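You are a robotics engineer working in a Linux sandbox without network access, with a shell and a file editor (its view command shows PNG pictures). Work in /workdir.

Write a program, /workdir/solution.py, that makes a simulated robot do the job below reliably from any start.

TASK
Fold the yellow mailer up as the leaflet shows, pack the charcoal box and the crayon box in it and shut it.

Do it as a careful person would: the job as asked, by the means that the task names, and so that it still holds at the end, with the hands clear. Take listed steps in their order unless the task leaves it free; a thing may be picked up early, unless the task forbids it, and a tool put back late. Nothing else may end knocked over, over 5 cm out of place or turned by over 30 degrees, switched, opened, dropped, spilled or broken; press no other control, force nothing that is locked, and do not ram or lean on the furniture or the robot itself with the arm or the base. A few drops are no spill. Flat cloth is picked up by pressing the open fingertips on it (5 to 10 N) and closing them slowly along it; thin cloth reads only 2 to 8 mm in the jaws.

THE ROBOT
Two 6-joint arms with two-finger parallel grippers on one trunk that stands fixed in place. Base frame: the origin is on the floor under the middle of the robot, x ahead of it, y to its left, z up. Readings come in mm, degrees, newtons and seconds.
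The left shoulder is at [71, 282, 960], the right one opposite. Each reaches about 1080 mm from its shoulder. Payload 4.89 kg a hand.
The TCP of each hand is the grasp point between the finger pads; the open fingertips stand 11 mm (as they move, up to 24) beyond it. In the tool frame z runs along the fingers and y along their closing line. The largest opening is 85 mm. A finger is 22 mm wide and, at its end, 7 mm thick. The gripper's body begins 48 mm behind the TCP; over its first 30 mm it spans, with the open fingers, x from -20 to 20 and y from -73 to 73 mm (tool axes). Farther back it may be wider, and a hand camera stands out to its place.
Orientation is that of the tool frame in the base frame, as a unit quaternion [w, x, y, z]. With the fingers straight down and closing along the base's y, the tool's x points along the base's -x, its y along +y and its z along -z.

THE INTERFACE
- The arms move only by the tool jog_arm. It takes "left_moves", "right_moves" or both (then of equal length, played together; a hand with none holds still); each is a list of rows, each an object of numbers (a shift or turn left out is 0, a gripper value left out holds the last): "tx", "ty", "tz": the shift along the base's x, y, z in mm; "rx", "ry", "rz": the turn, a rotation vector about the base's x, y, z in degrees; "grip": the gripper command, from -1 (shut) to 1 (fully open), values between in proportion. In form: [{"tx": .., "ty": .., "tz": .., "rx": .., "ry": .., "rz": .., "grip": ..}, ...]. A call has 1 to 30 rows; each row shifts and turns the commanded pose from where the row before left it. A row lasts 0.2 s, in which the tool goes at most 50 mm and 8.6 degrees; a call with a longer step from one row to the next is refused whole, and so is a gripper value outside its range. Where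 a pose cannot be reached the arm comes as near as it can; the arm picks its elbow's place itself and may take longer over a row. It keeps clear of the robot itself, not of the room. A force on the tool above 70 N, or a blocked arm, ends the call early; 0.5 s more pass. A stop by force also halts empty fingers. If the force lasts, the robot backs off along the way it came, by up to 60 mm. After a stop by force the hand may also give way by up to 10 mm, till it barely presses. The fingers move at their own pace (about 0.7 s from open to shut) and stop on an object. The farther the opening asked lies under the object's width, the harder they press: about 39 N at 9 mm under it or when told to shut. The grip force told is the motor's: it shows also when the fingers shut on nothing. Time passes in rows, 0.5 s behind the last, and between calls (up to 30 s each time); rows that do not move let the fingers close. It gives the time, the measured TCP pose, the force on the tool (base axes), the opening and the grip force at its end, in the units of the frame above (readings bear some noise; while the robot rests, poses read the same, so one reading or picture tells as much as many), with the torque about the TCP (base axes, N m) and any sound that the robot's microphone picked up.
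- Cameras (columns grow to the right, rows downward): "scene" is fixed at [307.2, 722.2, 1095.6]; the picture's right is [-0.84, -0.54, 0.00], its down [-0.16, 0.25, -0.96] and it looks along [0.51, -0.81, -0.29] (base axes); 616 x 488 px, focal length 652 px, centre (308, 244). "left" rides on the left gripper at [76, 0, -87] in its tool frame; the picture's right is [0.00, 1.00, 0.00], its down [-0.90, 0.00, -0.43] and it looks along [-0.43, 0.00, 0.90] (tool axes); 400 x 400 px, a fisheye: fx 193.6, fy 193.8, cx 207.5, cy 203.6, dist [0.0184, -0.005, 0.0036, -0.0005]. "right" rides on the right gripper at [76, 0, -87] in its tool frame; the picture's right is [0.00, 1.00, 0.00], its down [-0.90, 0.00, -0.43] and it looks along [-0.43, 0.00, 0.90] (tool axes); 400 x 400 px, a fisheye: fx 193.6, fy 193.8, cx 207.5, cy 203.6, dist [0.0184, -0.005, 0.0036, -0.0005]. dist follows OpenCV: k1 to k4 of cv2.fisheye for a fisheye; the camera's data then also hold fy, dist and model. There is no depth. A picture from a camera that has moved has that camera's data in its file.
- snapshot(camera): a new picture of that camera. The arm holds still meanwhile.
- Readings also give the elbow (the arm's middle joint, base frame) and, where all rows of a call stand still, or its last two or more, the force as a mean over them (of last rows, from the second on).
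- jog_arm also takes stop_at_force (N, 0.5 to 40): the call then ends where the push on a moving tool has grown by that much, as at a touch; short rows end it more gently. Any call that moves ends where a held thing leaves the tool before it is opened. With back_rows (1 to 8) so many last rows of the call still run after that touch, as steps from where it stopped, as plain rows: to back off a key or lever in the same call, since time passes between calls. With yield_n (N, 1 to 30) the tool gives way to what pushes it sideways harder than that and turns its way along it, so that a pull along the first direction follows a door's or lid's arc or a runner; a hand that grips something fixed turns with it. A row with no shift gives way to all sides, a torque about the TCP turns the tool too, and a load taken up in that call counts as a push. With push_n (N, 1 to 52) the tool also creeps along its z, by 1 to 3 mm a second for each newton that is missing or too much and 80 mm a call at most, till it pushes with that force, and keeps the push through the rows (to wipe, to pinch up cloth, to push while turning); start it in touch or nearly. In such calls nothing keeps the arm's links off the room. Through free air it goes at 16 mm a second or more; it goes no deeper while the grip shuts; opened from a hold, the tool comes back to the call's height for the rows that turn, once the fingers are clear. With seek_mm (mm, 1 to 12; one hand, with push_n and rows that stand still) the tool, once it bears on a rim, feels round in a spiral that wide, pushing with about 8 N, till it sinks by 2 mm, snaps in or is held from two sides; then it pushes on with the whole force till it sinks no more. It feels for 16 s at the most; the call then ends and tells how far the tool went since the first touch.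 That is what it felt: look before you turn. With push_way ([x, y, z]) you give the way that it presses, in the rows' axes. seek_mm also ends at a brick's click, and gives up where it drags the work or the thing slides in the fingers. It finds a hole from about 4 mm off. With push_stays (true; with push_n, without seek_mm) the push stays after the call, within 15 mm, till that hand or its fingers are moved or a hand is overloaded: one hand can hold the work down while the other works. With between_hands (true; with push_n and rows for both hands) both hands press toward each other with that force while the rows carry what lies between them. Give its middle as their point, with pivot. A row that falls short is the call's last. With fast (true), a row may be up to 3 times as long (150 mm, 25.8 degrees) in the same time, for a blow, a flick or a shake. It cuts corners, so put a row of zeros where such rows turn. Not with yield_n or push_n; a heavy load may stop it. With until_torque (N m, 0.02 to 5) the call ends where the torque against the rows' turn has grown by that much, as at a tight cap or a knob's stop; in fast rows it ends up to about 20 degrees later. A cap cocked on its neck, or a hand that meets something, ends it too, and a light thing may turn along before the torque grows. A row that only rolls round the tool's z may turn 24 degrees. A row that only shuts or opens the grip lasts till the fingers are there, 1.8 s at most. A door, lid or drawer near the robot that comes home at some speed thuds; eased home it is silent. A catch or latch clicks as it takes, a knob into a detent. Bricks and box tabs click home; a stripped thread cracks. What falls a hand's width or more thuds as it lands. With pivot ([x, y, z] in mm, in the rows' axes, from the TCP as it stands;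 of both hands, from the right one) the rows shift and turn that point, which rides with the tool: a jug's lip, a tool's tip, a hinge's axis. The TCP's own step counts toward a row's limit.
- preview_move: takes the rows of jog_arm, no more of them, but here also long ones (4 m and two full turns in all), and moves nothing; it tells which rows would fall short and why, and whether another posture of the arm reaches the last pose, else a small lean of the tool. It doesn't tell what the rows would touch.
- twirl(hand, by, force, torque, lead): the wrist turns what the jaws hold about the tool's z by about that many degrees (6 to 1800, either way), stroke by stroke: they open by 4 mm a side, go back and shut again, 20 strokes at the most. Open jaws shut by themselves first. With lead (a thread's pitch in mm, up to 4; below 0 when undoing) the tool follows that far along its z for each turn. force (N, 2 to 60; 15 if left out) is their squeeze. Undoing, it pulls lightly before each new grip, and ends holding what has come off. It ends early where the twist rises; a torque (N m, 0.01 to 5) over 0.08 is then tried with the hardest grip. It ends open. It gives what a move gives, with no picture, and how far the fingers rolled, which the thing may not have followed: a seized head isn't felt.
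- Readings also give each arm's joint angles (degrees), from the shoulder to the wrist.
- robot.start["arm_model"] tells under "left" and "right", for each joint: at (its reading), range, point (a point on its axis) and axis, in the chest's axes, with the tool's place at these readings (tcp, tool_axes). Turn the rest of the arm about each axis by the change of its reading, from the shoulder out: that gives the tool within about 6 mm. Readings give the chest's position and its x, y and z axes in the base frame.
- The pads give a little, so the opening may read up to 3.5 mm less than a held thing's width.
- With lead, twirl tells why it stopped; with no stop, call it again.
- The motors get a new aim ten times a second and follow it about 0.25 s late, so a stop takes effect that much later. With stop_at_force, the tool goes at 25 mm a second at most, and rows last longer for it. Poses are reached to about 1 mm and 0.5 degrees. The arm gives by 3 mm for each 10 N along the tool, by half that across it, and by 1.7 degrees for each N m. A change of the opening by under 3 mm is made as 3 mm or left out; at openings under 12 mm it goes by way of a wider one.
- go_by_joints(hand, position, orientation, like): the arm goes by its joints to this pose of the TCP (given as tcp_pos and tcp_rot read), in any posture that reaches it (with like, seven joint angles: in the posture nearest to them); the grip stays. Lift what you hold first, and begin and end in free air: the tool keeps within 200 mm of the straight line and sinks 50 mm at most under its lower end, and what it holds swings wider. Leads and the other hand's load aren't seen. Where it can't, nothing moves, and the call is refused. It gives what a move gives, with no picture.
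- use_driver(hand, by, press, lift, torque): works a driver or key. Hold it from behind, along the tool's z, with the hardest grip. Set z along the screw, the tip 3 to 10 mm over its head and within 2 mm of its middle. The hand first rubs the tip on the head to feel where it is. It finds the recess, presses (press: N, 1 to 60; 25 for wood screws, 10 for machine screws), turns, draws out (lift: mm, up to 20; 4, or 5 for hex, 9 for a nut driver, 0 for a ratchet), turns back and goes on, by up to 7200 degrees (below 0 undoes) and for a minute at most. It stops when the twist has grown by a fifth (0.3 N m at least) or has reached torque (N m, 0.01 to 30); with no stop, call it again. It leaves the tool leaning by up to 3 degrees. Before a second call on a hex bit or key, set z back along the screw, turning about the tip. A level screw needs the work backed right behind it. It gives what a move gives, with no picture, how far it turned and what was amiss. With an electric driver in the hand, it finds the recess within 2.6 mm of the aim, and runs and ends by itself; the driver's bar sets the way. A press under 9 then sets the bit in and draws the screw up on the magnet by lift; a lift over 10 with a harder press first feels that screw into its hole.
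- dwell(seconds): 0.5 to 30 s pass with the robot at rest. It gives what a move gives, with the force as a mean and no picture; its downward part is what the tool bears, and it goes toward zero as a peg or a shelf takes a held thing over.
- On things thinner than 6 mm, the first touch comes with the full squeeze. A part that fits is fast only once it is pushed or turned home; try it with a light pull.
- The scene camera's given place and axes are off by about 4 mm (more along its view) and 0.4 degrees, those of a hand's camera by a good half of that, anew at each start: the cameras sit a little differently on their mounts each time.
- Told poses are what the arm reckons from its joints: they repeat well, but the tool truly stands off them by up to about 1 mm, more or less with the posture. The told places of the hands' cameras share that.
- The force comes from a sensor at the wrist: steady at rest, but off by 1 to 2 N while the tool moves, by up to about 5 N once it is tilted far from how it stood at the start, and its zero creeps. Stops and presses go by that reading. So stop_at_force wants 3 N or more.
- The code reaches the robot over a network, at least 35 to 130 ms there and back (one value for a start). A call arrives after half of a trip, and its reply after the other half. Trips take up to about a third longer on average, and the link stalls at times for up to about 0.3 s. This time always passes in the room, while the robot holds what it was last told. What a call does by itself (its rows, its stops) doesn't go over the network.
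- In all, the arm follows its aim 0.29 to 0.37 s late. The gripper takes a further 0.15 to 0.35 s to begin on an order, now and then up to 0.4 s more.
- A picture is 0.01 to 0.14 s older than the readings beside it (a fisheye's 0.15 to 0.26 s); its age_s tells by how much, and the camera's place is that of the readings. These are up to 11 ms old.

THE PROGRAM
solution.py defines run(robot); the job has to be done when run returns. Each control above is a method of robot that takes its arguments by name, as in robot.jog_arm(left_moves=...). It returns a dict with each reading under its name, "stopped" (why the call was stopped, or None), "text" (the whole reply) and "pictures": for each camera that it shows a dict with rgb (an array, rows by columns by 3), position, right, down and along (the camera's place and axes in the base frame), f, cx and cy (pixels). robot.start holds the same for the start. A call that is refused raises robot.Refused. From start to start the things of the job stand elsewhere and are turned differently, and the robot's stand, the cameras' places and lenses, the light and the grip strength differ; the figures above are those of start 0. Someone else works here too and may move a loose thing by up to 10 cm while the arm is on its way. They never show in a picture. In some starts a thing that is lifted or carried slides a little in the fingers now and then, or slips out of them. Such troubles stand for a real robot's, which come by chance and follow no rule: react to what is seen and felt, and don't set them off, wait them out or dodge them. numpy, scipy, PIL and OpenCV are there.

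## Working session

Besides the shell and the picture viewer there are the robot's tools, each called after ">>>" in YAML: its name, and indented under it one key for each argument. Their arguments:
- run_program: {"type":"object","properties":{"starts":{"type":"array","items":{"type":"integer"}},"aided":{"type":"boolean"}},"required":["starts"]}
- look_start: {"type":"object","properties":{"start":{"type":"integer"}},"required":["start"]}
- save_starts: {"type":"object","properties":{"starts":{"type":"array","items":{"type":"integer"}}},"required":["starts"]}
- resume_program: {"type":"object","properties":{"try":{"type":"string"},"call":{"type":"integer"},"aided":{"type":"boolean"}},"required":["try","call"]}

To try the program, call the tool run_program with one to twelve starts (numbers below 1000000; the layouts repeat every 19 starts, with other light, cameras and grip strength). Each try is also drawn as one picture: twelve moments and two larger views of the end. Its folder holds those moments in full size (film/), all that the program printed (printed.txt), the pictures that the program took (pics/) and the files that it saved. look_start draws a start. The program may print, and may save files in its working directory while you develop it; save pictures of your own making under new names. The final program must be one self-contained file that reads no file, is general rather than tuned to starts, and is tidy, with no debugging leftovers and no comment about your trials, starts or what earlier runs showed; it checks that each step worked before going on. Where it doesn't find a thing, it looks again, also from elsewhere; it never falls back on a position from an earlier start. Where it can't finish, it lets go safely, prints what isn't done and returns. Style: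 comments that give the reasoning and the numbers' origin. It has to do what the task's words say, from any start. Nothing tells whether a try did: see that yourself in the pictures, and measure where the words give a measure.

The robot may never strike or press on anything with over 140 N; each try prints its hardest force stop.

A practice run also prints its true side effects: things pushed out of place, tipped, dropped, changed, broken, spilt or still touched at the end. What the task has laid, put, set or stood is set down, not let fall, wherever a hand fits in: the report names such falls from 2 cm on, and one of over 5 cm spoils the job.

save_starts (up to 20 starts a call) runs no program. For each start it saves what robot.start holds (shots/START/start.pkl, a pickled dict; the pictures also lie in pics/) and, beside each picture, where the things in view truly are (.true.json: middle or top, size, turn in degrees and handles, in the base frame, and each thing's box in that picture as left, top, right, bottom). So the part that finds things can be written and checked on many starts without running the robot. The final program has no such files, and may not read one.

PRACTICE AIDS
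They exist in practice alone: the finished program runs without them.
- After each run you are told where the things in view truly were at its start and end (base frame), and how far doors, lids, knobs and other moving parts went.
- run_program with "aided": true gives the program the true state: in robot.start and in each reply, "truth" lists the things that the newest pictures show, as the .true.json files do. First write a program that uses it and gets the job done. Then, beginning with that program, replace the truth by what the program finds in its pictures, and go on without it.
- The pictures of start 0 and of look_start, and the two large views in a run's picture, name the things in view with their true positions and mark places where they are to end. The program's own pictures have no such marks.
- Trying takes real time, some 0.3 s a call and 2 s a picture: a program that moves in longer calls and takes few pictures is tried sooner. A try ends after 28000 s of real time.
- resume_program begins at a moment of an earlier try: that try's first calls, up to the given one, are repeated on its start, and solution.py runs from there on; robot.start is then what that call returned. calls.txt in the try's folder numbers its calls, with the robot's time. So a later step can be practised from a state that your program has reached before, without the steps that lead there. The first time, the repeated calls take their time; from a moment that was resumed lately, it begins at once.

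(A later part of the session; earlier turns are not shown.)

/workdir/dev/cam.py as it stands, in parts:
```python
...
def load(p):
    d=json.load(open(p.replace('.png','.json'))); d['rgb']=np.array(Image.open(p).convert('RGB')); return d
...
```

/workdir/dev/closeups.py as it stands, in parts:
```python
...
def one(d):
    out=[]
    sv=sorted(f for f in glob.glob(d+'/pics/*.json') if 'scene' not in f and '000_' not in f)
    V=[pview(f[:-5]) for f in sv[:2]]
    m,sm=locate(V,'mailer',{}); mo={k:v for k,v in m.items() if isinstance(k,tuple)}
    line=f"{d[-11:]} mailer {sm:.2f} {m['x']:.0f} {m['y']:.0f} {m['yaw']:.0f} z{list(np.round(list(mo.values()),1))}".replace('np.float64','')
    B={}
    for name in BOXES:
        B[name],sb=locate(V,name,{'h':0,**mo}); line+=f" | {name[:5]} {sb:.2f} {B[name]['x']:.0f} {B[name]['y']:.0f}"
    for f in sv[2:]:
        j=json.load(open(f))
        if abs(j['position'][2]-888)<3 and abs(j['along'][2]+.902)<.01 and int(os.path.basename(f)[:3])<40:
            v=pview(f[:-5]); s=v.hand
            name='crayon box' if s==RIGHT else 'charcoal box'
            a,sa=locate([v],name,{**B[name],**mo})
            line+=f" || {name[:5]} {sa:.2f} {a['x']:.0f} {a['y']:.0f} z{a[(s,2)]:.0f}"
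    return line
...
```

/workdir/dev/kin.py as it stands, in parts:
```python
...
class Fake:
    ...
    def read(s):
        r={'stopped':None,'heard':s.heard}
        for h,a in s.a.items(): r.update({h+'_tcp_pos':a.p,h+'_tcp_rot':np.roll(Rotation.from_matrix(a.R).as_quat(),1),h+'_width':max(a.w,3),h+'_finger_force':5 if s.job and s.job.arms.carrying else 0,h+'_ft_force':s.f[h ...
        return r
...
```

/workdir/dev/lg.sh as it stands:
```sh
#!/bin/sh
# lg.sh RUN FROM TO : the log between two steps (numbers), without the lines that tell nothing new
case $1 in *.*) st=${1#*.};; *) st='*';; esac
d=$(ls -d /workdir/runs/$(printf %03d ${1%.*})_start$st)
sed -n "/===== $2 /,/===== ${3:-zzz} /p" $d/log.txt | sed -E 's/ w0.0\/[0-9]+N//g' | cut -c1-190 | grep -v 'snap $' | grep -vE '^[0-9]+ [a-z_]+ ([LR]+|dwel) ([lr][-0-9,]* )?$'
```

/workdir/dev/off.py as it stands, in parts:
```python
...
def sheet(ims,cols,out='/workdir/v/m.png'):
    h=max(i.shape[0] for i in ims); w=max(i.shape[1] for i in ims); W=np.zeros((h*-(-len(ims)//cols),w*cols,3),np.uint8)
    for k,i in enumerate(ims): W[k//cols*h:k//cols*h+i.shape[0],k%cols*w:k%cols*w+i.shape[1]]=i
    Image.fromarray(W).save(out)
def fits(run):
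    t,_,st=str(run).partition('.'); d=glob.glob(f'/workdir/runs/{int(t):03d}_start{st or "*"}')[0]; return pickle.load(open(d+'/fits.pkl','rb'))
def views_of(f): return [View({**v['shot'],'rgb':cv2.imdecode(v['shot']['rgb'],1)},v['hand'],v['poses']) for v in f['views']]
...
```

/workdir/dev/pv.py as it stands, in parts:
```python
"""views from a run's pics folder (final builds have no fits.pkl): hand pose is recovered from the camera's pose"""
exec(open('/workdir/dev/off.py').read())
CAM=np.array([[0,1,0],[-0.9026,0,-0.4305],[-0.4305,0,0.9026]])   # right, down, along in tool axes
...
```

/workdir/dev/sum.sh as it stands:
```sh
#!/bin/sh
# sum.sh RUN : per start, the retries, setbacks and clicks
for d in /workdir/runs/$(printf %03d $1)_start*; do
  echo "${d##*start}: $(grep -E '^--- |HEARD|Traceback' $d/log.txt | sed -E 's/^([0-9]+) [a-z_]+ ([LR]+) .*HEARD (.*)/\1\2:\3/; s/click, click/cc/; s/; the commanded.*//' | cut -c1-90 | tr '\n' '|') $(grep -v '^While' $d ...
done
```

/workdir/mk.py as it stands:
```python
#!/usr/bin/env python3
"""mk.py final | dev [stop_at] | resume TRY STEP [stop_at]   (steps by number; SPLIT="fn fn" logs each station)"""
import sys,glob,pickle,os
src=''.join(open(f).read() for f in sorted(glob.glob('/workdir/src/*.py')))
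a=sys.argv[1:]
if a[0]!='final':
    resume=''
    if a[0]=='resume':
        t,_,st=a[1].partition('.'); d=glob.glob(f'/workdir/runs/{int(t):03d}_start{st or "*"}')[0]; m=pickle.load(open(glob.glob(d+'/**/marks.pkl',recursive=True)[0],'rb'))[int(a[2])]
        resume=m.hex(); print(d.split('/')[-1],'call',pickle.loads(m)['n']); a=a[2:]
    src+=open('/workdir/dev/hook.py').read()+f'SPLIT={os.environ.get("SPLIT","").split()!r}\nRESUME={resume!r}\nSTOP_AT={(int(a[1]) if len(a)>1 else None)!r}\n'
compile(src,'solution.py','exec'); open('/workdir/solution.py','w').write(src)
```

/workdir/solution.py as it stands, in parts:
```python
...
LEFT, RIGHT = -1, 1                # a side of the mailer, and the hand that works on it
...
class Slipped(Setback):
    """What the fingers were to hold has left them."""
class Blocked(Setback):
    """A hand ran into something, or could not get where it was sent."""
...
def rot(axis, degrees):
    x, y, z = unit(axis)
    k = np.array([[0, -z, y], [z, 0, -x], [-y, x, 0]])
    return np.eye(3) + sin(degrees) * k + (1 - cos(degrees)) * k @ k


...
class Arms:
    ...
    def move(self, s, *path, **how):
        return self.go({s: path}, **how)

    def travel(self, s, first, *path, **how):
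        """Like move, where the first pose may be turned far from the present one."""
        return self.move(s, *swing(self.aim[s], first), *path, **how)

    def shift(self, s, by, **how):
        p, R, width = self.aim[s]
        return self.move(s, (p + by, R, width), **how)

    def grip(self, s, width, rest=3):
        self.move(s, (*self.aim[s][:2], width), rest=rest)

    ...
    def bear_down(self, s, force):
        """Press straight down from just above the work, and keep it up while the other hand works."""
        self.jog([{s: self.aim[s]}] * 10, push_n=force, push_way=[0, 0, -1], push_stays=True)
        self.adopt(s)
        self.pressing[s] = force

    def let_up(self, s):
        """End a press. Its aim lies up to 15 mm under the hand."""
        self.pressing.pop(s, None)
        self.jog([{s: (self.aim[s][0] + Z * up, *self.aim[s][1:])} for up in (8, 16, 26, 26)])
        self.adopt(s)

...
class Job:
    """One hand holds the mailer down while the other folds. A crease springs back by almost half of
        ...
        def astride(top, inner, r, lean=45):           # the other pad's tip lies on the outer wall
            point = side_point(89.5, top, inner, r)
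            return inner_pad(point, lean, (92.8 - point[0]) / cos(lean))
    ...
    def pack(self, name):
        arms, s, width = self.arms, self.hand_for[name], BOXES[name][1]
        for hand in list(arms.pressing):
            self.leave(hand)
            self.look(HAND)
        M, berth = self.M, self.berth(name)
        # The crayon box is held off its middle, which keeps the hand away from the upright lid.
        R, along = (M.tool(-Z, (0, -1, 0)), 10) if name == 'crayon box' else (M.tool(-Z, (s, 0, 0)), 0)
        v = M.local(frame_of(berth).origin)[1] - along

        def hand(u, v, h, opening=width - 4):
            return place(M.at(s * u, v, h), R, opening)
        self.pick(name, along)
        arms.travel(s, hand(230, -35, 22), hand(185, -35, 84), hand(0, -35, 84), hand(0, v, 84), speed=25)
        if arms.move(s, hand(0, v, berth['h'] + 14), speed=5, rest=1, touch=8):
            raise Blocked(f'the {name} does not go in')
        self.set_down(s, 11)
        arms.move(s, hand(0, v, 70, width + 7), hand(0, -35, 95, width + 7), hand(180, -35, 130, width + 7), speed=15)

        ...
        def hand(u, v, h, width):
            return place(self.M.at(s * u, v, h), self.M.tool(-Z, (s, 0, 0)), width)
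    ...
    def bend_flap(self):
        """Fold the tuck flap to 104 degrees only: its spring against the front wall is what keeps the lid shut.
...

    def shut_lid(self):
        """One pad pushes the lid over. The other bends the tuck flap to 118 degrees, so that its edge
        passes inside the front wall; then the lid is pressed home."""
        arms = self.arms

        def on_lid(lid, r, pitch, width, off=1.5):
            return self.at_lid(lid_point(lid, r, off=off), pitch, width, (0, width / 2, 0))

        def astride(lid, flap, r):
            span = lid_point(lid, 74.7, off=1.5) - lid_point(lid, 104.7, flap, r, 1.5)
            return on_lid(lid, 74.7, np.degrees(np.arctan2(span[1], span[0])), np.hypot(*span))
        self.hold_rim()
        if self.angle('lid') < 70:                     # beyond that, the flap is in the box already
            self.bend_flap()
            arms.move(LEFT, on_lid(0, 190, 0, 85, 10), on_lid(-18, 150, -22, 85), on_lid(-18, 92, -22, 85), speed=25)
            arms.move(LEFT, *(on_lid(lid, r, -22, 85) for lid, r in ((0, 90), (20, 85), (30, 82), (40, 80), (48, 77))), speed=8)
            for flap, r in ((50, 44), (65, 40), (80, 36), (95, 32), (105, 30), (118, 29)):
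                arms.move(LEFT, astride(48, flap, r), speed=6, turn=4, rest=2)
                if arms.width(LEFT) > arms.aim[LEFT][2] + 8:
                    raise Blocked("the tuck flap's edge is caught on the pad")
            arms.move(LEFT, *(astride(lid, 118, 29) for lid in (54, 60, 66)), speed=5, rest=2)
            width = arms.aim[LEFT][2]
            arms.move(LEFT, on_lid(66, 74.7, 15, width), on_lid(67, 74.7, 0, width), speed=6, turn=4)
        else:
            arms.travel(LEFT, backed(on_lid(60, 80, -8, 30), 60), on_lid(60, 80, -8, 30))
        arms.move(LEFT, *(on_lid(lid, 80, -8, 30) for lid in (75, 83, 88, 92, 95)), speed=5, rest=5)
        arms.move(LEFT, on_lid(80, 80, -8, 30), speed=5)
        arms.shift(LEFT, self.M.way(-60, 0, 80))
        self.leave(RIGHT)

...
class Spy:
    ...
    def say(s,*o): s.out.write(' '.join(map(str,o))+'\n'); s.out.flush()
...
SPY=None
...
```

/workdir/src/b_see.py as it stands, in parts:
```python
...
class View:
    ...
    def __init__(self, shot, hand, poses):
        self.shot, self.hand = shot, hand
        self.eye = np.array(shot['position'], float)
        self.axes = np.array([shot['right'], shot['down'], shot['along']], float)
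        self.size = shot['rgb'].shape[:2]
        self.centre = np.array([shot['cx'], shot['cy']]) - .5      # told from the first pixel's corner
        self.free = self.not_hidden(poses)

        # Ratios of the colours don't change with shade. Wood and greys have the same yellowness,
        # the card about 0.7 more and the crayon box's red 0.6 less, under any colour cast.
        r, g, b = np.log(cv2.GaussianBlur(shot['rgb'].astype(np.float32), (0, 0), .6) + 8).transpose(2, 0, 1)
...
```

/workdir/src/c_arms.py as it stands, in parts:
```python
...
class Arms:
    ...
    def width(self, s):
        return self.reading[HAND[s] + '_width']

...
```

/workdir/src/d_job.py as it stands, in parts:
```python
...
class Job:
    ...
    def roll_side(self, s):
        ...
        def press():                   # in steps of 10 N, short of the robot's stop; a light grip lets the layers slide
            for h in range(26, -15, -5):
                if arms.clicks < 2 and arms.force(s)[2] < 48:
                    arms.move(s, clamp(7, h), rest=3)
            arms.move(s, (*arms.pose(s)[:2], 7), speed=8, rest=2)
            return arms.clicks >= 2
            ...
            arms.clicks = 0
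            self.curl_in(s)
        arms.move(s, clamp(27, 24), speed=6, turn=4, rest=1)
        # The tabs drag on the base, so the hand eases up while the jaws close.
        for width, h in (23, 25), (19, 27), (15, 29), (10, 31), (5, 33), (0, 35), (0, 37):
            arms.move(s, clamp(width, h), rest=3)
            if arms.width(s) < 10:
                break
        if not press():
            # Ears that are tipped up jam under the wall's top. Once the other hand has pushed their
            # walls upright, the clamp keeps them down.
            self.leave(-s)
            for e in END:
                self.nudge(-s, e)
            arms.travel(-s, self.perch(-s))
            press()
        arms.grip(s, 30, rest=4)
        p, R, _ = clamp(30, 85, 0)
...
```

```bash
cd /workdir && dev/sum.sh 47; dev/lg.sh 47.101 9 11 | cut -c1-210 | head -130
```

```text
101: 188L:cc|--- AGAIN roll in the right wall|277R:cc| The mailer is folded, packed and shut.
1019: 182L:cc|224R:cc STOP stopped in row 4 (right hand): the held thing left the tool| The mailer is folded, packed and shut.
203: 187L:cc|230R:cc STOP stopped in row 4 (right hand): the held thing left the tool| The mailer is folded, packed and shut.
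305: 181L:cc|229R:cc| The mailer is folded, packed and shut.
33: 188L:cc|235R:cc| The mailer is folded, packed and shut.
407: 196L:cc|243R:cc| The mailer is folded, packed and shut.
509: 187L:cc|234R:cc| The mailer is folded, packed and shut.
52: 189L:cc|233R:cc STOP stopped in row 4 (right hand): the held thing left the tool| The mailer is folded, packed and shut.
611: --- AGAIN fold up the front wall|216L:cc|257R:cc STOP stopped in row 4 (right hand): the held thing left the tool| The mailer is folded, packed and shut.
713: 196L:cc|240R:cc| The mailer is folded, packed and shut.
815: 212L:cc|258R:cc| The mailer is folded, packed and shut.
917: 211L:cc|259R:cc| The mailer is folded, packed and shut.
===== 9 raise the right side 195
   FIT mailer 0.89 655.3,2.7,271.3
207 lift_edge R l-2,-7,26 r0,-1,5 
208 lift_edge R l-2,-7,26 r4,0,2 
209 lift_edge R l-2,-7,26 r7,2,0 
210 lift_edge R l-2,-7,26 r5,1,3 
   FIT mailer 0.87 655.7,4.3,271.1 Ro=27 Rt=2 Ri=13
===== 10 roll in the right wall 218
222 curl_in R w19.6/2N l-1,-4,25 r1,1,9 
223 curl_in R w24.8/5N l-1,-4,25 r8,0,12 
224 curl_in R w28.0/13N l-2,-4,25 r10,1,11 
225 curl_in R w22.8/17N l-2,-3,24 r12,-2,19 
226 curl_in R w50.4/20N l-11,-7,26 r23,5,14 
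227 roll_side R w35.2/12N l-9,-6,25 r1,6,33 
228 roll_side R w35.2/11N l-9,-5,25 r-5,7,30 
229 roll_side R w35.2/12N l-9,-5,25 r-8,6,26 
230 roll_side R w35.2/11N l-6,-5,25 r-10,6,23 
231 roll_side R w35.2/12N l-2,-4,25 r-15,4,17 
232 roll_side R w35.2/12N l-2,-4,25 r-14,4,13 
233 roll_side R w35.2/12N l-3,-4,25 r-11,4,10 
234 roll_side R w35.2/12N l-2,-4,25 r-10,4,6 
235 roll_side R w35.2/12N l0,-4,24 r-9,3,29 
236 roll_side R w35.2/12N l0,-3,24 r-8,3,40 
237 roll_side R w35.2/12N l0,-3,25 r-8,2,50 
238 roll_side R w35.2/11N l-1,-5,25 r-3,0,1  STOP stopped in row 6 (right hand): the held thing left the tool; the commanded pose is now the
239 roll_side R w35.2/12N l-1,-5,25 r-3,1,2 
248 nudge L l1,3,0 r0,1,5 
251 roll_side R w35.2/10N r0,3,32 
252 roll_side R w35.2/11N r2,3,42 
253 roll_side R w35.2/12N r4,3,50 
254 roll_side R w35.2/10N r-2,2,4 
255 roll_side R w35.2/10N r-2,1,4 
256 roll_side R w36.0/3N  STOP stopped in row 3 (right hand): the held thing left the tool; the commanded pose is now the
   FIT mailer 0.77 654.3,-14.2,265.7 Ro=43 Rt=28 Ri=65
--- AGAIN roll in the right wall
265 curl_in R l-5,-5,24 r10,3,-4 
266 curl_in R w33.6/2N l-9,-3,24 r4,2,5 
267 curl_in R w31.6/6N l-9,-3,24 r10,-2,7 
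268 roll_side R w27.6/5N l-8,-1,26 r9,2,12 
269 roll_side R w23.2/10N l-8,-1,26 r10,0,9 
270 roll_side R w21.6/12N l-8,-1,26 r5,1,4 
271 roll_side R w17.6/12N l-8,-1,26 r5,1,1 
272 roll_side R w10.8/12N l-8,-1,26 r6,2,-1 
273 roll_side R w9.6/26N l-8,-1,26 r6,2,-4 
274 roll_side R w9.6/26N l-8,-1,26 r9,0,12 
275 roll_side R w9.6/26N l-8,0,25 r10,-1,22 
276 roll_side R w9.6/27N l-8,1,25 r11,-2,29 
277 roll_side R w9.6/27N l-8,1,24 r12,-2,36  HEARD click, click
278 roll_side R w9.6/26N l-8,-1,26 r3,2,2 
   FIT mailer 0.91 657.6,-15.3,266.6 Ro=90 Rt=82 Ri=97
===== 11 pack the crayon box 284
```

```bash
cd /workdir && cat > dev/inside.py <<'E'
"""sheet of the last look into the open mailer, per try"""
exec(open('/workdir/dev/off.py').read())
ims=[]
for d in sorted(sum((glob.glob(f'/workdir/runs/{int(a):03d}_start*') for a in sys.argv[1:]),[])):
    c=[f for f in sorted(glob.glob(d+'/pics/*.json'),key=lambda f:int(f.split('/')[-1].split('_')[0])) if 'scene' not in f and abs(json.load(open(f))['position'][2]-(740+150+98))<14 and abs(json.load(open(f))['position'][1])<60 and int(f.split('/')[-1].split('_')[0])>250]
    if not c: print('none',d); continue
    im=np.array(Image.open(c[-1][:-5]+'.png').convert('RGB'))[95:295,100:320].copy()
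    cv2.putText(im,d.split('/')[-1].replace('_start','.'),(2,14),0,.45,(255,255,255),1); ims.append(im)
sheet(ims,6)
E
python3 dev/inside.py 45 47
```

```text
none /workdir/runs/045_start33
```

View /workdir/v/m.png

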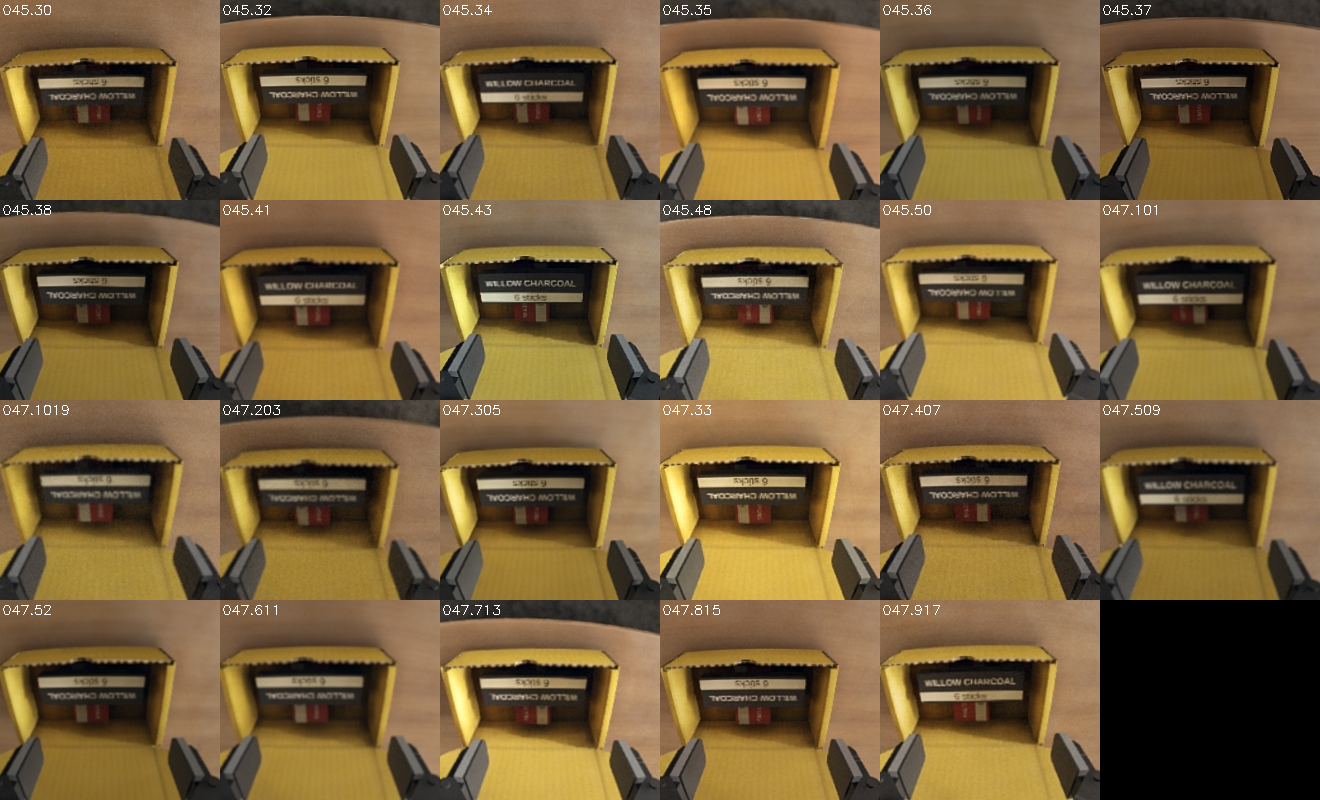

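```bash
cd /workdir && cat dev/lg.sh; grep -nE "curl_in|roll_side" runs/047_start101/log.txt | sed -n 20,36p | cut -c1-260; echo; for s in 203 305 33 407 509 52 611 713; do echo $s; dev/lg.sh 47.$s 10 11 | grep -E "curl_in|roll_side" | head -8 | cut -c1-60 | sed -E 's/^[0-9]+ (curl_in|roll_side) R //; s/l[-0-9,]+ //' | tr '\n' '|'; echo; done; ls runs/047_start101/film
```

```text
#!/bin/sh
# lg.sh RUN FROM TO : the log between two steps (numbers), without the lines that tell nothing new
case $1 in *.*) st=${1#*.};; *) st='*';; esac
d=$(ls -d /workdir/runs/$(printf %03d ${1%.*})_start$st)
sed -n "/===== $2 /,/===== ${3:-zzz} /p" $d/log.txt | sed -E 's/ w0.0\/[0-9]+N//g' | cut -c1-190 | grep -v 'snap $' | grep -vE '^[0-9]+ [a-z_]+ ([LR]+|dwel) ([lr][-0-9,]* )?$'
215:188 roll_side L w10.0/15N l0,-2,46 r0,0,25  HEARD click, click
216:189 roll_side L w10.0/15N r1,-1,25 
217:190 roll_side L l1,2,5 r1,-1,25 
218:191 roll_side L r1,-1,25 
251:219 curl_in R w0.0/32N l-1,-4,24 
252:220 curl_in R w0.0/32N l-1,-4,25 
253:221 curl_in R l-1,-4,25 
254:222 curl_in R w19.6/2N l-1,-4,25 r1,1,9 
255:223 curl_in R w24.8/5N l-1,-4,25 r8,0,12 
256:224 curl_in R w28.0/13N l-2,-4,25 r10,1,11 
257:225 curl_in R w22.8/17N l-2,-3,24 r12,-2,19 
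258:226 curl_in R w50.4/20N l-11,-7,26 r23,5,14 
259:227 roll_side R w35.2/12N l-9,-6,25 r1,6,33 
260:228 roll_side R w35.2/11N l-9,-5,25 r-5,7,30 
261:229 roll_side R w35.2/12N l-9,-5,25 r-8,6,26 
262:230 roll_side R w35.2/11N l-6,-5,25 r-10,6,23 
263:231 roll_side R w35.2/12N l-2,-4,25 r-15,4,17 

203
r3,2,3 |w19.6/2N r2,1,8 |w24.8/4N r0,0,9 |w25.2/4N r2,2,10 |w19.2/5N r1,2,7 |w33.5/2N r2,-1,4 |w27.6/2N r2,1,12 |w24.8/6N r0,0,10 |
305
r1,-1,6 |w24.4/3N r-2,0,7 |w24.8/3N r-2,0,8 |w20.8/6N  STOP stopped in row 8 (rig|w20.8/6N r1,2,3 |w33.2/5N r6,0,8 |w28.0/4N r8,1,15 |w24.4/6N r4,4,12 |
33
w20.5/3N r-1,-2,5 |w25.3/4N r0,-2,8 |w25.3/4N r-1,-1,8 |w20.0/6N  STOP stopped in row 7 (rig|w20.0/5N r-1,1,4 |w34.0/2N r2,-1,4 |w28.1/2N r4,1,15 |w24.8/7N r1,3,13 |
407
r3,1,1 |r5,0,1 |r3,0,6 |w25.2/3N r2,0,8 |w25.2/4N r2,0,8 |w19.6/2N r1,2,7 |w34.4/2N r3,0,4 |w27.2/2N r3,2,0  STOP stopped in r|
509
r3,2,1 |w20.9/4N r0,1,5 |w24.4/2N r1,2,5 |w25.5/4N r1,1,8 |w20.9/7N r0,4,0  STOP stopped in row|w20.9/6N r0,3,3 |w33.6/4N r4,1,2 |w28.4/3N r6,4,10 |
52
r3,3,2 |r4,0,6 |w24.7/3N r3,1,9 |w25.2/5N r2,1,9 |w18.7/4N r4,0,10 |w34.1/4N r5,0,5 |w26.5/2N  STOP stopped in row 12 (|w27.3/4N r5,0,14 |
611
r3,2,0 |w19.5/2N r0,-1,6 |r2,2,4 |w24.0/2N r1,1,4 |w19.2/3N r1,2,7 |w31.7/3N r3,-1,1 |w27.2/2N r3,3,10 |w23.0/8N r4,0,4 |
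713
r2,1,3 |w20.3/2N r0,0,9 |w24.1/2N r0,0,7 |w24.8/4N r0,1,9 |w19.9/6N r0,3,1  STOP stopped in row|w19.9/6N r0,0,7 |r2,-1,4 |w27.6/2N r2,0,14 |
00_0s.png
01_40s.png
02_65s.png
03_107s.png
04_154s.png
05_235s.png
06_294s.png
07_413s.png
08_571s.png
09_741s.png
10_829s.png
11_934s.png
```

```bash
cd /workdir && grep -E "FIT|=====|nudge" runs/047_start101/log.txt | sed -n '/===== 3/,/===== 11/p' | cut -c1-150; cat > dev/t.py <<'E'
exec(open('/workdir/dev/off.py').read())
F=[f for f in fits('47.101') if f['step'] in (9,10) and f['thing']=='mailer']
for f in F: print(f['n'],{k:round(float(v)) for k,v in f['after'].items() if isinstance(k,str)})
ims=[]
for f in F[1:3]:
    for v in views_of(f): ims.append(cv2.resize(v.shot['rgb'][40:330,40:360],None,fx=2,fy=2,interpolation=cv2.INTER_CUBIC))
sheet(ims,2)
E
python3 dev/t.py
```

```text
===== 3 fold up the back wall 66
   FIT mailer 0.93 650.4,2.6,271.2 B=79 lid=2 Rw=4
===== 4 fold up the front wall 98
   FIT mailer 0.91 655.8,3.6,271.9 F=81
===== 5 fold in the right ears 115
   FIT mailer 0.93 655.2,3.9,272.0 Rfe=89 Rbe=91
===== 6 fold in the left ears 127
   FIT mailer 0.90 654.7,2.7,273.1
   FIT mailer 0.85 656.4,2.8,273.7 Lfe=87 Lbe=87
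===== 7 raise the left side 149
150 nudge L w0.0/32N r-1,-4,25 
151 nudge L w0.0/30N r0,-4,24 
152 nudge L w0.0/33N r0,-4,24 
153 nudge L w0.0/33N r0,-4,25 
154 nudge L w0.0/33N l1,3,1 r-1,-4,24 
155 nudge L w0.0/32N r0,-4,24 
   FIT mailer 0.92 654.6,2.8,272.9 Lo=25 Lt=3 Li=19
===== 8 roll in the left wall 168
   FIT mailer 0.90 655.2,3.3,271.8 Lo=87 Lt=82 Li=97
===== 9 raise the right side 195
   FIT mailer 0.89 655.3,2.7,271.3
   FIT mailer 0.87 655.7,4.3,271.1 Ro=27 Rt=2 Ri=13
===== 10 roll in the right wall 218
244 nudge L w0.0/33N r0,0,4 
245 nudge L w0.0/33N r0,1,3 
246 nudge L w0.0/33N r0,1,3 
247 nudge L w0.0/33N r0,1,4 
248 nudge L w0.0/33N l1,3,0 r0,1,5 
249 nudge L w0.0/33N r0,1,4 
   FIT mailer 0.77 654.3,-14.2,265.7 Ro=43 Rt=28 Ri=65
   FIT mailer 0.91 657.6,-15.3,266.6 Ro=90 Rt=82 Ri=97
===== 11 pack the crayon box 284
203 {'x': 655, 'y': 3, 'yaw': 271, 'back wall': 87, 'lid': 0, 'right lid wing': 3, 'front wall': 87, 'right front ear': 88, 'right back ear': 88, 'left front ear': 83, 'left back ear': 86, 'left outer wall': 93, 'left wall top': 82, 'left inner wall': 97}
218 {'x': 656, 'y': 4, 'yaw': 271, 'back wall': 88, 'lid': -1, 'right lid wing': 2, 'front wall': 88, 'right front ear': 88, 'right back ear': 88, 'left front ear': 83, 'left back ear': 86, 'left outer wall': 93, 'left wall top': 82, 'left inner wall': 97, 'right outer wall': 27, 'right wall top': 2, 'right inner wall': 13}
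261 {'x': 654, 'y': -14, 'yaw': 266, 'back wall': 88, 'lid': -1, 'right lid wing': 2, 'front wall': 87, 'right front ear': 88, 'right back ear': 88, 'left front ear': 85, 'left back ear': 86, 'left outer wall': 99, 'left wall top': 83, 'left inner wall': 97, 'right outer wall': 43, 'right wall top': 28, 'right inner wall': 65}
284 {'x': 658, 'y': -15, 'yaw': 267, 'back wall': 87, 'lid': 3, 'right lid wing': 3, 'front wall': 89, 'right front ear': 83, 'right back ear': 88, 'left front ear': 85, 'left back ear': 86, 'left outer wall': 99, 'left wall top': 83, 'left inner wall': 97, 'right outer wall': 90, 'right wall top': 82, 'right inner wall': 97}
```

View /workdir/v/m.png

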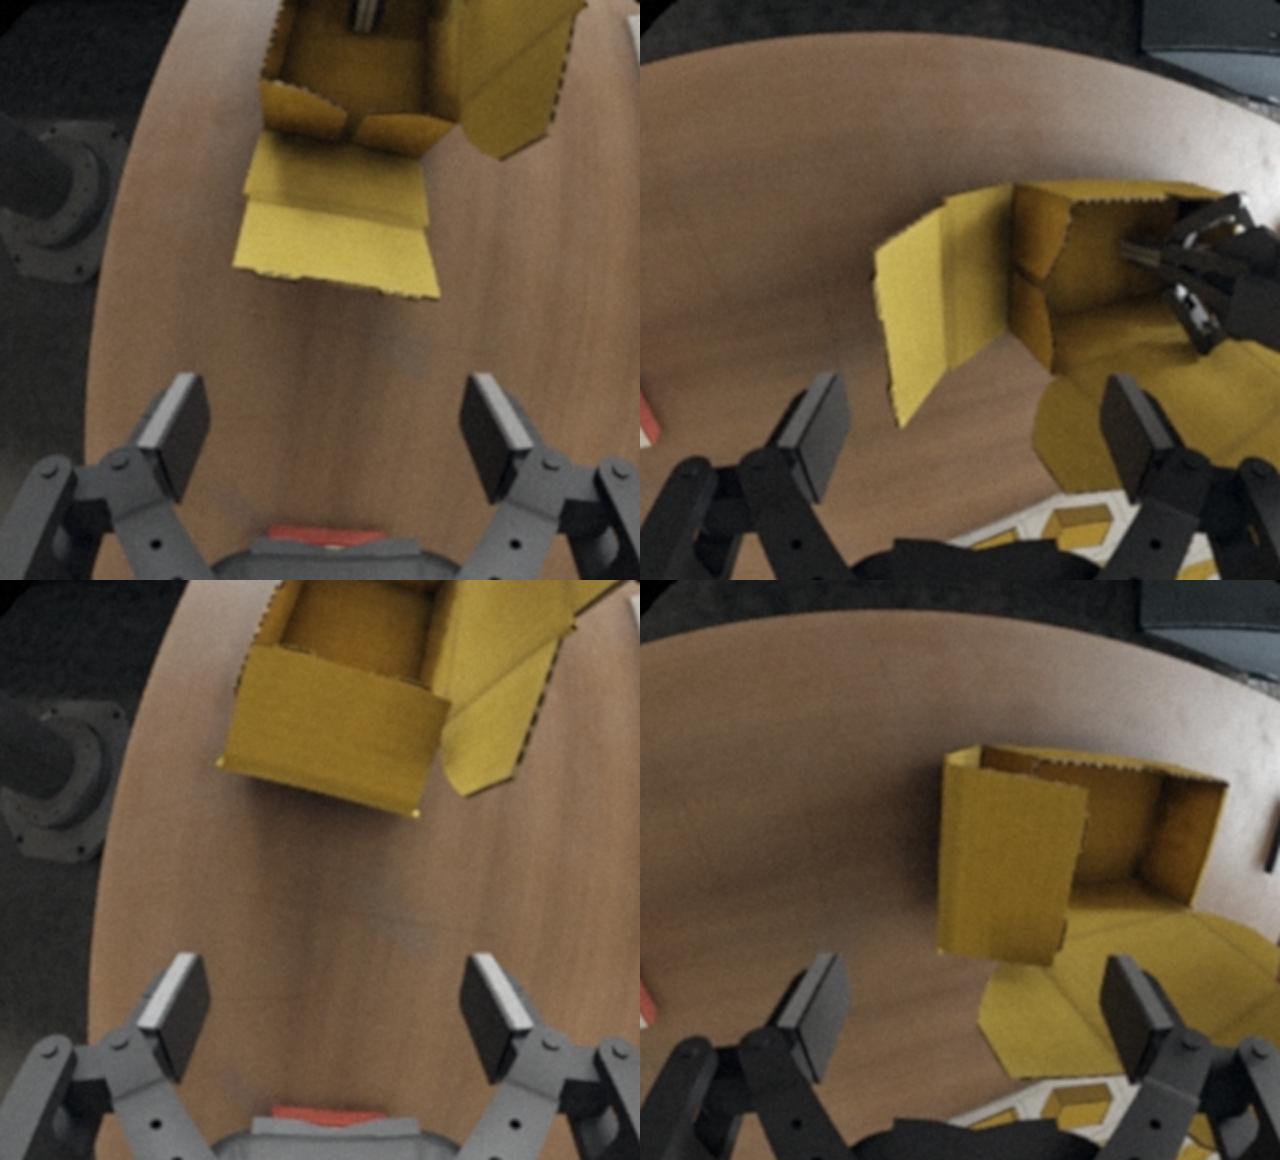

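```bash
cd /workdir && grep -h "roll_side.*HEARD" runs/0{3,4}*/log.txt | grep -oE "w[0-9.]+/" | sort | uniq -c; dev/lg.sh 47.611 4 5 | cut -c1-150; grep -h "" runs/044_start31/log.txt | sed -n '/===== 4 /,/===== 5 /p' | grep -E "lift_edge|FIT|AGAIN" | cut -c1-120
```

```text
      5 w10.0/
      4 w10.1/
      1 w10.9/
      2 w9.4/
      9 w9.5/
     30 w9.6/
     16 w9.7/
      3 w9.8/
      7 w9.9/
===== 4 fold up the front wall 109
113 lift_edge R l-3,-6,29 r1,-1,7 
114 lift_edge R l-3,-6,29 r0,-7,1 
115 lift_edge R l-3,0,29 r3,-11,-2 
   FIT mailer 0.96 649.6,1.8,272.3 F=-2
--- AGAIN fold up the front wall
128 lift_edge R l-2,0,29 r0,-1,6 
129 lift_edge R l-2,1,29 r0,-7,2 
130 lift_edge R l-3,2,29 r3,-11,-2 
131 lift_edge R l-3,3,29 r5,-10,6 
134 front_wall R w41.3/2N l-3,2,29 r-1,-7,6 
135 front_wall dwel l-3,3,29 r-2,-6,5 
   FIT mailer 0.94 652.6,2.5,272.7 F=81
===== 5 fold in the right ears 141
93 lift_edge R l-2,-5,31 
94 lift_edge R l-2,-5,31 r2,-1,4 
95 lift_edge R l-3,-5,31 r0,-6,1 
96 lift_edge R l-3,1,30 r2,-12,-2 
97 lift_edge R l-4,3,29 
98 lift_edge R l-3,3,29 
   FIT mailer 0.94 652.5,0.3,271.9 F=1
--- AGAIN fold up the front wall
108 lift_edge R l-3,4,29 
109 lift_edge R l-3,4,30 r2,-1,6 
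110 lift_edge R l-3,5,29 r-1,-6,2 
111 lift_edge R l-3,6,29 r1,-12,0 
112 lift_edge R l-3,6,29 r1,-7,2 
113 lift_edge R l-3,6,29 
   FIT mailer 0.88 653.1,1.2,272.0 F=83
```

```bash
cd /workdir && python3 - <<'E'
p='src/d_job.py'; s=open(p).read()
old='''        if not press():
            # Ears that'''
new='''        # With the jaws any wider, the inner wall has caught on something and is not to be forced.
        if arms.width(s) < 14 and not press():
            # Ears that'''
assert old in s
open(p,'w').write(s.replace(old,new))
E
cat > dev/t.py <<'E'
import pickle,glob,numpy as np
for d in sorted(glob.glob('/workdir/runs/04[47]_start*')):
    F=pickle.load(open(d+'/fits.pkl','rb')); out=[]
    last={}
    for f in F:
        a=f['after']; t=f['thing']
        if f['share']<.5: out.append(f"low {t} step{f['step']} {f['share']:.2f}"); continue
        if t in last:
            b,st=last[t]; dd=np.hypot(a['x']-b['x'],a['y']-b['y'])
            own=(t=='mailer' and f['step']==2 and st==2) or (t!='mailer' and f['step']==st and abs(a['x']-690)<15 and f['step']<2)
            if dd>15 and not own: out.append(f"{t} step{st}->{f['step']} {dd:.0f}mm")
        last[t]=a,f['step']
    print(d.split('/')[-1],out, min(round(f['share'],2) for f in F if f['thing']=='mailer'))
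E
python3 dev/t.py; grep -l -E "slid|slip" runs/04[47]*/log.txt; grep -h "While" runs/04[457]*/printed.txt; sed -n 1,45p dev/hook.py
```

```text
044_start19 [] 0.78
044_start20 [] 0.78
044_start21 [] 0.83
044_start22 [] 0.74
044_start23 [] 0.84
044_start24 ['charcoal box step12->12 167mm'] 0.83
044_start25 [] 0.78
044_start26 [] 0.68
044_start27 [] 0.8
044_start28 ['charcoal box step-1->1 192mm', 'charcoal box step1->1 268mm'] 0.83
044_start29 [] 0.83
044_start31 [] 0.78
047_start101 ['mailer step9->10 19mm'] 0.77
047_start1019 ['charcoal box step-1->1 53mm'] 0.8
047_start203 [] 0.8
047_start305 [] 0.74
047_start33 [] 0.81
047_start407 [] 0.82
047_start509 [] 0.76
047_start52 [] 0.77
047_start611 ['charcoal box step-1->1 61mm', 'charcoal box step1->1 18mm'] 0.81
047_start713 [] 0.81
047_start815 [] 0.83
047_start917 [] 0.84
While trying to pack the charcoal box: stopped in row 17 (left hand): the held thing left the tool; the commanded pose is now the measured one


# ======== development hook (not part of the final program) ========
import pickle, sys, time, traceback
np.set_printoptions(precision=1, suppress=True, linewidth=200)
SHORT={'front wall':'F','back wall':'B','lid':'lid','tuck flap':'tuck'}
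for sd,k in(('left','L'),('right','R')):
    for n,a in(('front ear','fe'),('back ear','be'),('outer wall','o'),('wall top','t'),('inner wall','i'),('lid wing','w')): SHORT[sd+' '+n]=k+a
class Spy:
    def __init__(s,robot,n):
        s.r=robot; s.start=robot.start; s.Refused=robot.Refused; s.n=n; s.T={}; s.said={}; s.out=open('log.txt','w'); s.job=None; s.views=[]; s.see(robot.start)
    def see(s,rep):
        for t in rep.get('truth') or []: s.T[t['name'].replace('yellow mailer ','')]=dict(t,n=s.n)
    def where(s):
        f=sys._getframe(3); o=[]
        while f:
            if isinstance(f.f_locals.get('self'),Job) and f.f_code.co_name[0] not in'<_': o.append(f.f_code.co_name)
            f=f.f_back
        return o[0] if o else ''
    def call(s,name,kw):
        rep=getattr(s.r,name)(**kw); s.n+=1; s.see(rep)
        now={SHORT[k]:str(round(t['now'])) for k,t in s.T.items() if k in SHORT}
        m=s.T.get('yellow mailer')
        if m: now['@']="%d,%d,%d"%(*m['centre'][:2],m['yaw'])+(f",t{m['tilt']}" if m['tilt'] else '')
        for b in BOXES:
            if b in s.T: now[b[:2]]="%d,%d,%d,%d"%(*s.T[b]['centre'],s.T[b]['yaw'])+(f",t{s.T[b]['tilt']}" if s.T[b]['tilt'] else '')
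        for sd,k in(('left','L'),('right','R')):
            a=[s.T.get(sd+' '+n,{}).get('now') for n in('outer wall','wall top','inner wall')]
            if None not in a and sum(a)>235:
                q=(90.8,1.5)+61*ray(a[0])+6.7*ray(a[0]+a[1])+62.5*ray(sum(a)); now[k+'tab']='%.0f,%.1f'%tuple(q)
        new=' '.join(f'{k}={v}' for k,v in sorted(now.items()) if s.said.get(k)!=v); s.said=now
        o=[str(s.n),s.where()]
        if name=='jog_arm':
            hs=[h for h in('left','right') if h+'_moves' in kw]; o.append(''.join(h[0].upper() for h in hs))
            for h in hs:
                if rep[h+'_finger_force']>1.5: o.append('w%.1f/%.0fN'%(rep[h+'_width'],rep[h+'_finger_force']))
        else: o.append(name[:4])
        if name!='snapshot':
            R=rot(Z,-90)
            for h in('left','right'):
                f=R.T@np.array(rep[h+'_ft_force'])
                if abs(f).max()>2.5: o.append(h[0]+','.join(str(int(round(x))) for x in f))
        o.append(new)
        if rep.get('heard'): o.append('HEARD '+str(rep['heard']))
        if rep.get('stopped'): o.append('STOP '+rep['stopped'][:90])
```

```bash
cd /workdir && cat > dev/faults.py <<'E'

# ======== staged mishaps for practising recovery (dev only) ========
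import textwrap
def _variant(fn,*subs):
    src=textwrap.dedent(SOURCES[fn])
    for a,b in subs:
        assert a in src,a
        src=src.replace(a,b)
    g={}; exec(src,globals(),g); return g[fn]
def _once(fn,bad,when=lambda *a:True):
    good=getattr(Job,fn); used=[]
    def f(job,*a):
        if not used and when(*a): used.append(1); SPY.say('--- STAGED',fn,a); return bad(job,*a)
        return good(job,*a)
    f.__name__=fn; setattr(Job,fn,f)
def _drop(name,*path):
    body=f"""arms.travel(s, hand(230, -35, 22), hand(185, -35, 84), {', '.join('hand(%s)'%p for p in path)}, speed=25, rest=1)
    arms.carrying = None; arms.grip(s, width + 10); arms.grip(s, width - 4); raise Slipped('staged')
    arms.travel(s, hand(230, -35, 22)"""
    _once('pack',_variant('pack',("arms.travel(s, hand(230, -35, 22)",body)),lambda n:n==name)
def _lid(flap):
    _once('shut_lid',_variant('shut_lid',("((50, 44), (65, 40), (80, 36), (95, 32), (105, 30), (118, 29))",f"[q for q in ((50, 44), (65, 40), (80, 36), (95, 32), (105, 30)) if q[0]<={flap}]"),("astride(lid, 118, 29)",f"astride(lid, {flap}, r)")))
def _shove(fn,side,by,turn):
    good=getattr(Job,fn)
    def bad(job,s):
        good(job,s); a=job.arms; h=-s; a.let_up(h); a.shift(h,-Z*18,speed=3,touch=12); a.shift(h,-Z*2); p,R,w=a.aim[h]
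        a.move(h,(p+by,rot(Z,turn)@R,w),speed=8); a.bear_down(h,25)
    _once(fn,bad,lambda s:s==side)
FAULTS={
 'lid80':lambda:_lid(80), 'lid95':lambda:_lid(95),
 'lidabort0':lambda:_once('shut_lid',_variant('shut_lid',("self.bend_flap()\n","self.bend_flap(); raise Blocked('staged')\n"))),
 'lidabort48':lambda:_once('shut_lid',_variant('shut_lid',("if arms.width(LEFT) > arms.aim[LEFT][2] + 8:","if flap == 80:"))),
 'lidabort66':lambda:_once('shut_lid',_variant('shut_lid',("width = arms.aim[LEFT][2]\n","raise Blocked('staged')\n"))),
 'crayon_front':lambda:_drop('crayon box','0,-35,84'), 'crayon_berth':lambda:_drop('crayon box','0,-35,84','0,v,84','0,v,60'),
 'crayon_wall':lambda:_drop('crayon box','100,-35,84'),
 'char_front':lambda:_drop('charcoal box','0,-35,84'), 'char_out':lambda:_drop('charcoal box','170,-35,84'),
 'char_wall':lambda:_drop('charcoal box','60,-35,84'),
 'shove':lambda:_shove('ears',LEFT,np.array([25,55,0.]),10),
}
_run2=run
def run(robot):
    m=[t for t in robot.start['truth'] if t['name']=='yellow mailer'][0]['centre']
    name=min(PLAN,key=lambda q:np.hypot(q[0]-m[0],q[1]-m[1]))[2]; print('STAGED',name)
    keep=dict(Job.__dict__); FAULTS[name]()
    try: _run2(robot)
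    finally:
        for k in('pack','shut_lid','ears'): setattr(Job,k,keep[k])
E
cat > dev/mkf.py <<'E'
#!/usr/bin/env python3
"""mkf.py FAULT0 FAULT1 ... : append staged mishaps to the built solution.py, one per layout 0.."""
import sys,json,glob,ast
src=open('/workdir/solution.py').read(); plan=[]
for i,f in enumerate(sys.argv[1:]):
    if f=='-': continue
    t=[t for t in json.load(open(glob.glob(f'/workdir/shots/{i}/pics/000_scene.true.json')[0]))['things'] if t['name']=='yellow mailer'][0]
    plan.append((*t['centre'][:2],f))
L=src.splitlines(True); S={}
for c in ast.parse(src).body:
    if isinstance(c,ast.ClassDef) and c.name=='Job':
        for n in c.body:
            if isinstance(n,ast.FunctionDef) and n.name in('pack','shut_lid'): S[n.name]=''.join(L[n.lineno-1:n.end_lineno])
src+=f'SOURCES={S!r}\nPLAN={plan!r}\n'+open('/workdir/dev/faults.py').read()
g={}; exec(compile(src,'solution.py','exec'),g)
for f in g['FAULTS'].values(): f()
open('/workdir/solution.py','w').write(src); print(plan)
E
chmod +x dev/mkf.py; ./mk.py dev && dev/mkf.py lid80 lid95 lidabort0 lidabort48 lidabort66 crayon_front crayon_berth crayon_wall char_front char_out char_wall shove
```

```text
[(758.0, -20.0, 'lid80'), (630.0, 72.0, 'lid95'), (717.0, -40.0, 'lidabort0'), (711.0, 14.0, 'lidabort48'), (650.0, -6.0, 'lidabort66'), (698.0, 84.0, 'crayon_front'), (707.0, 52.0, 'crayon_berth'), (631.0, 43.0, 'crayon_wall'), (677.0, 42.0, 'char_front'), (691.0, 82.0, 'char_out'), (772.0, -80.0, 'char_wall'), (665.0, -51.0, 'shove')]
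```

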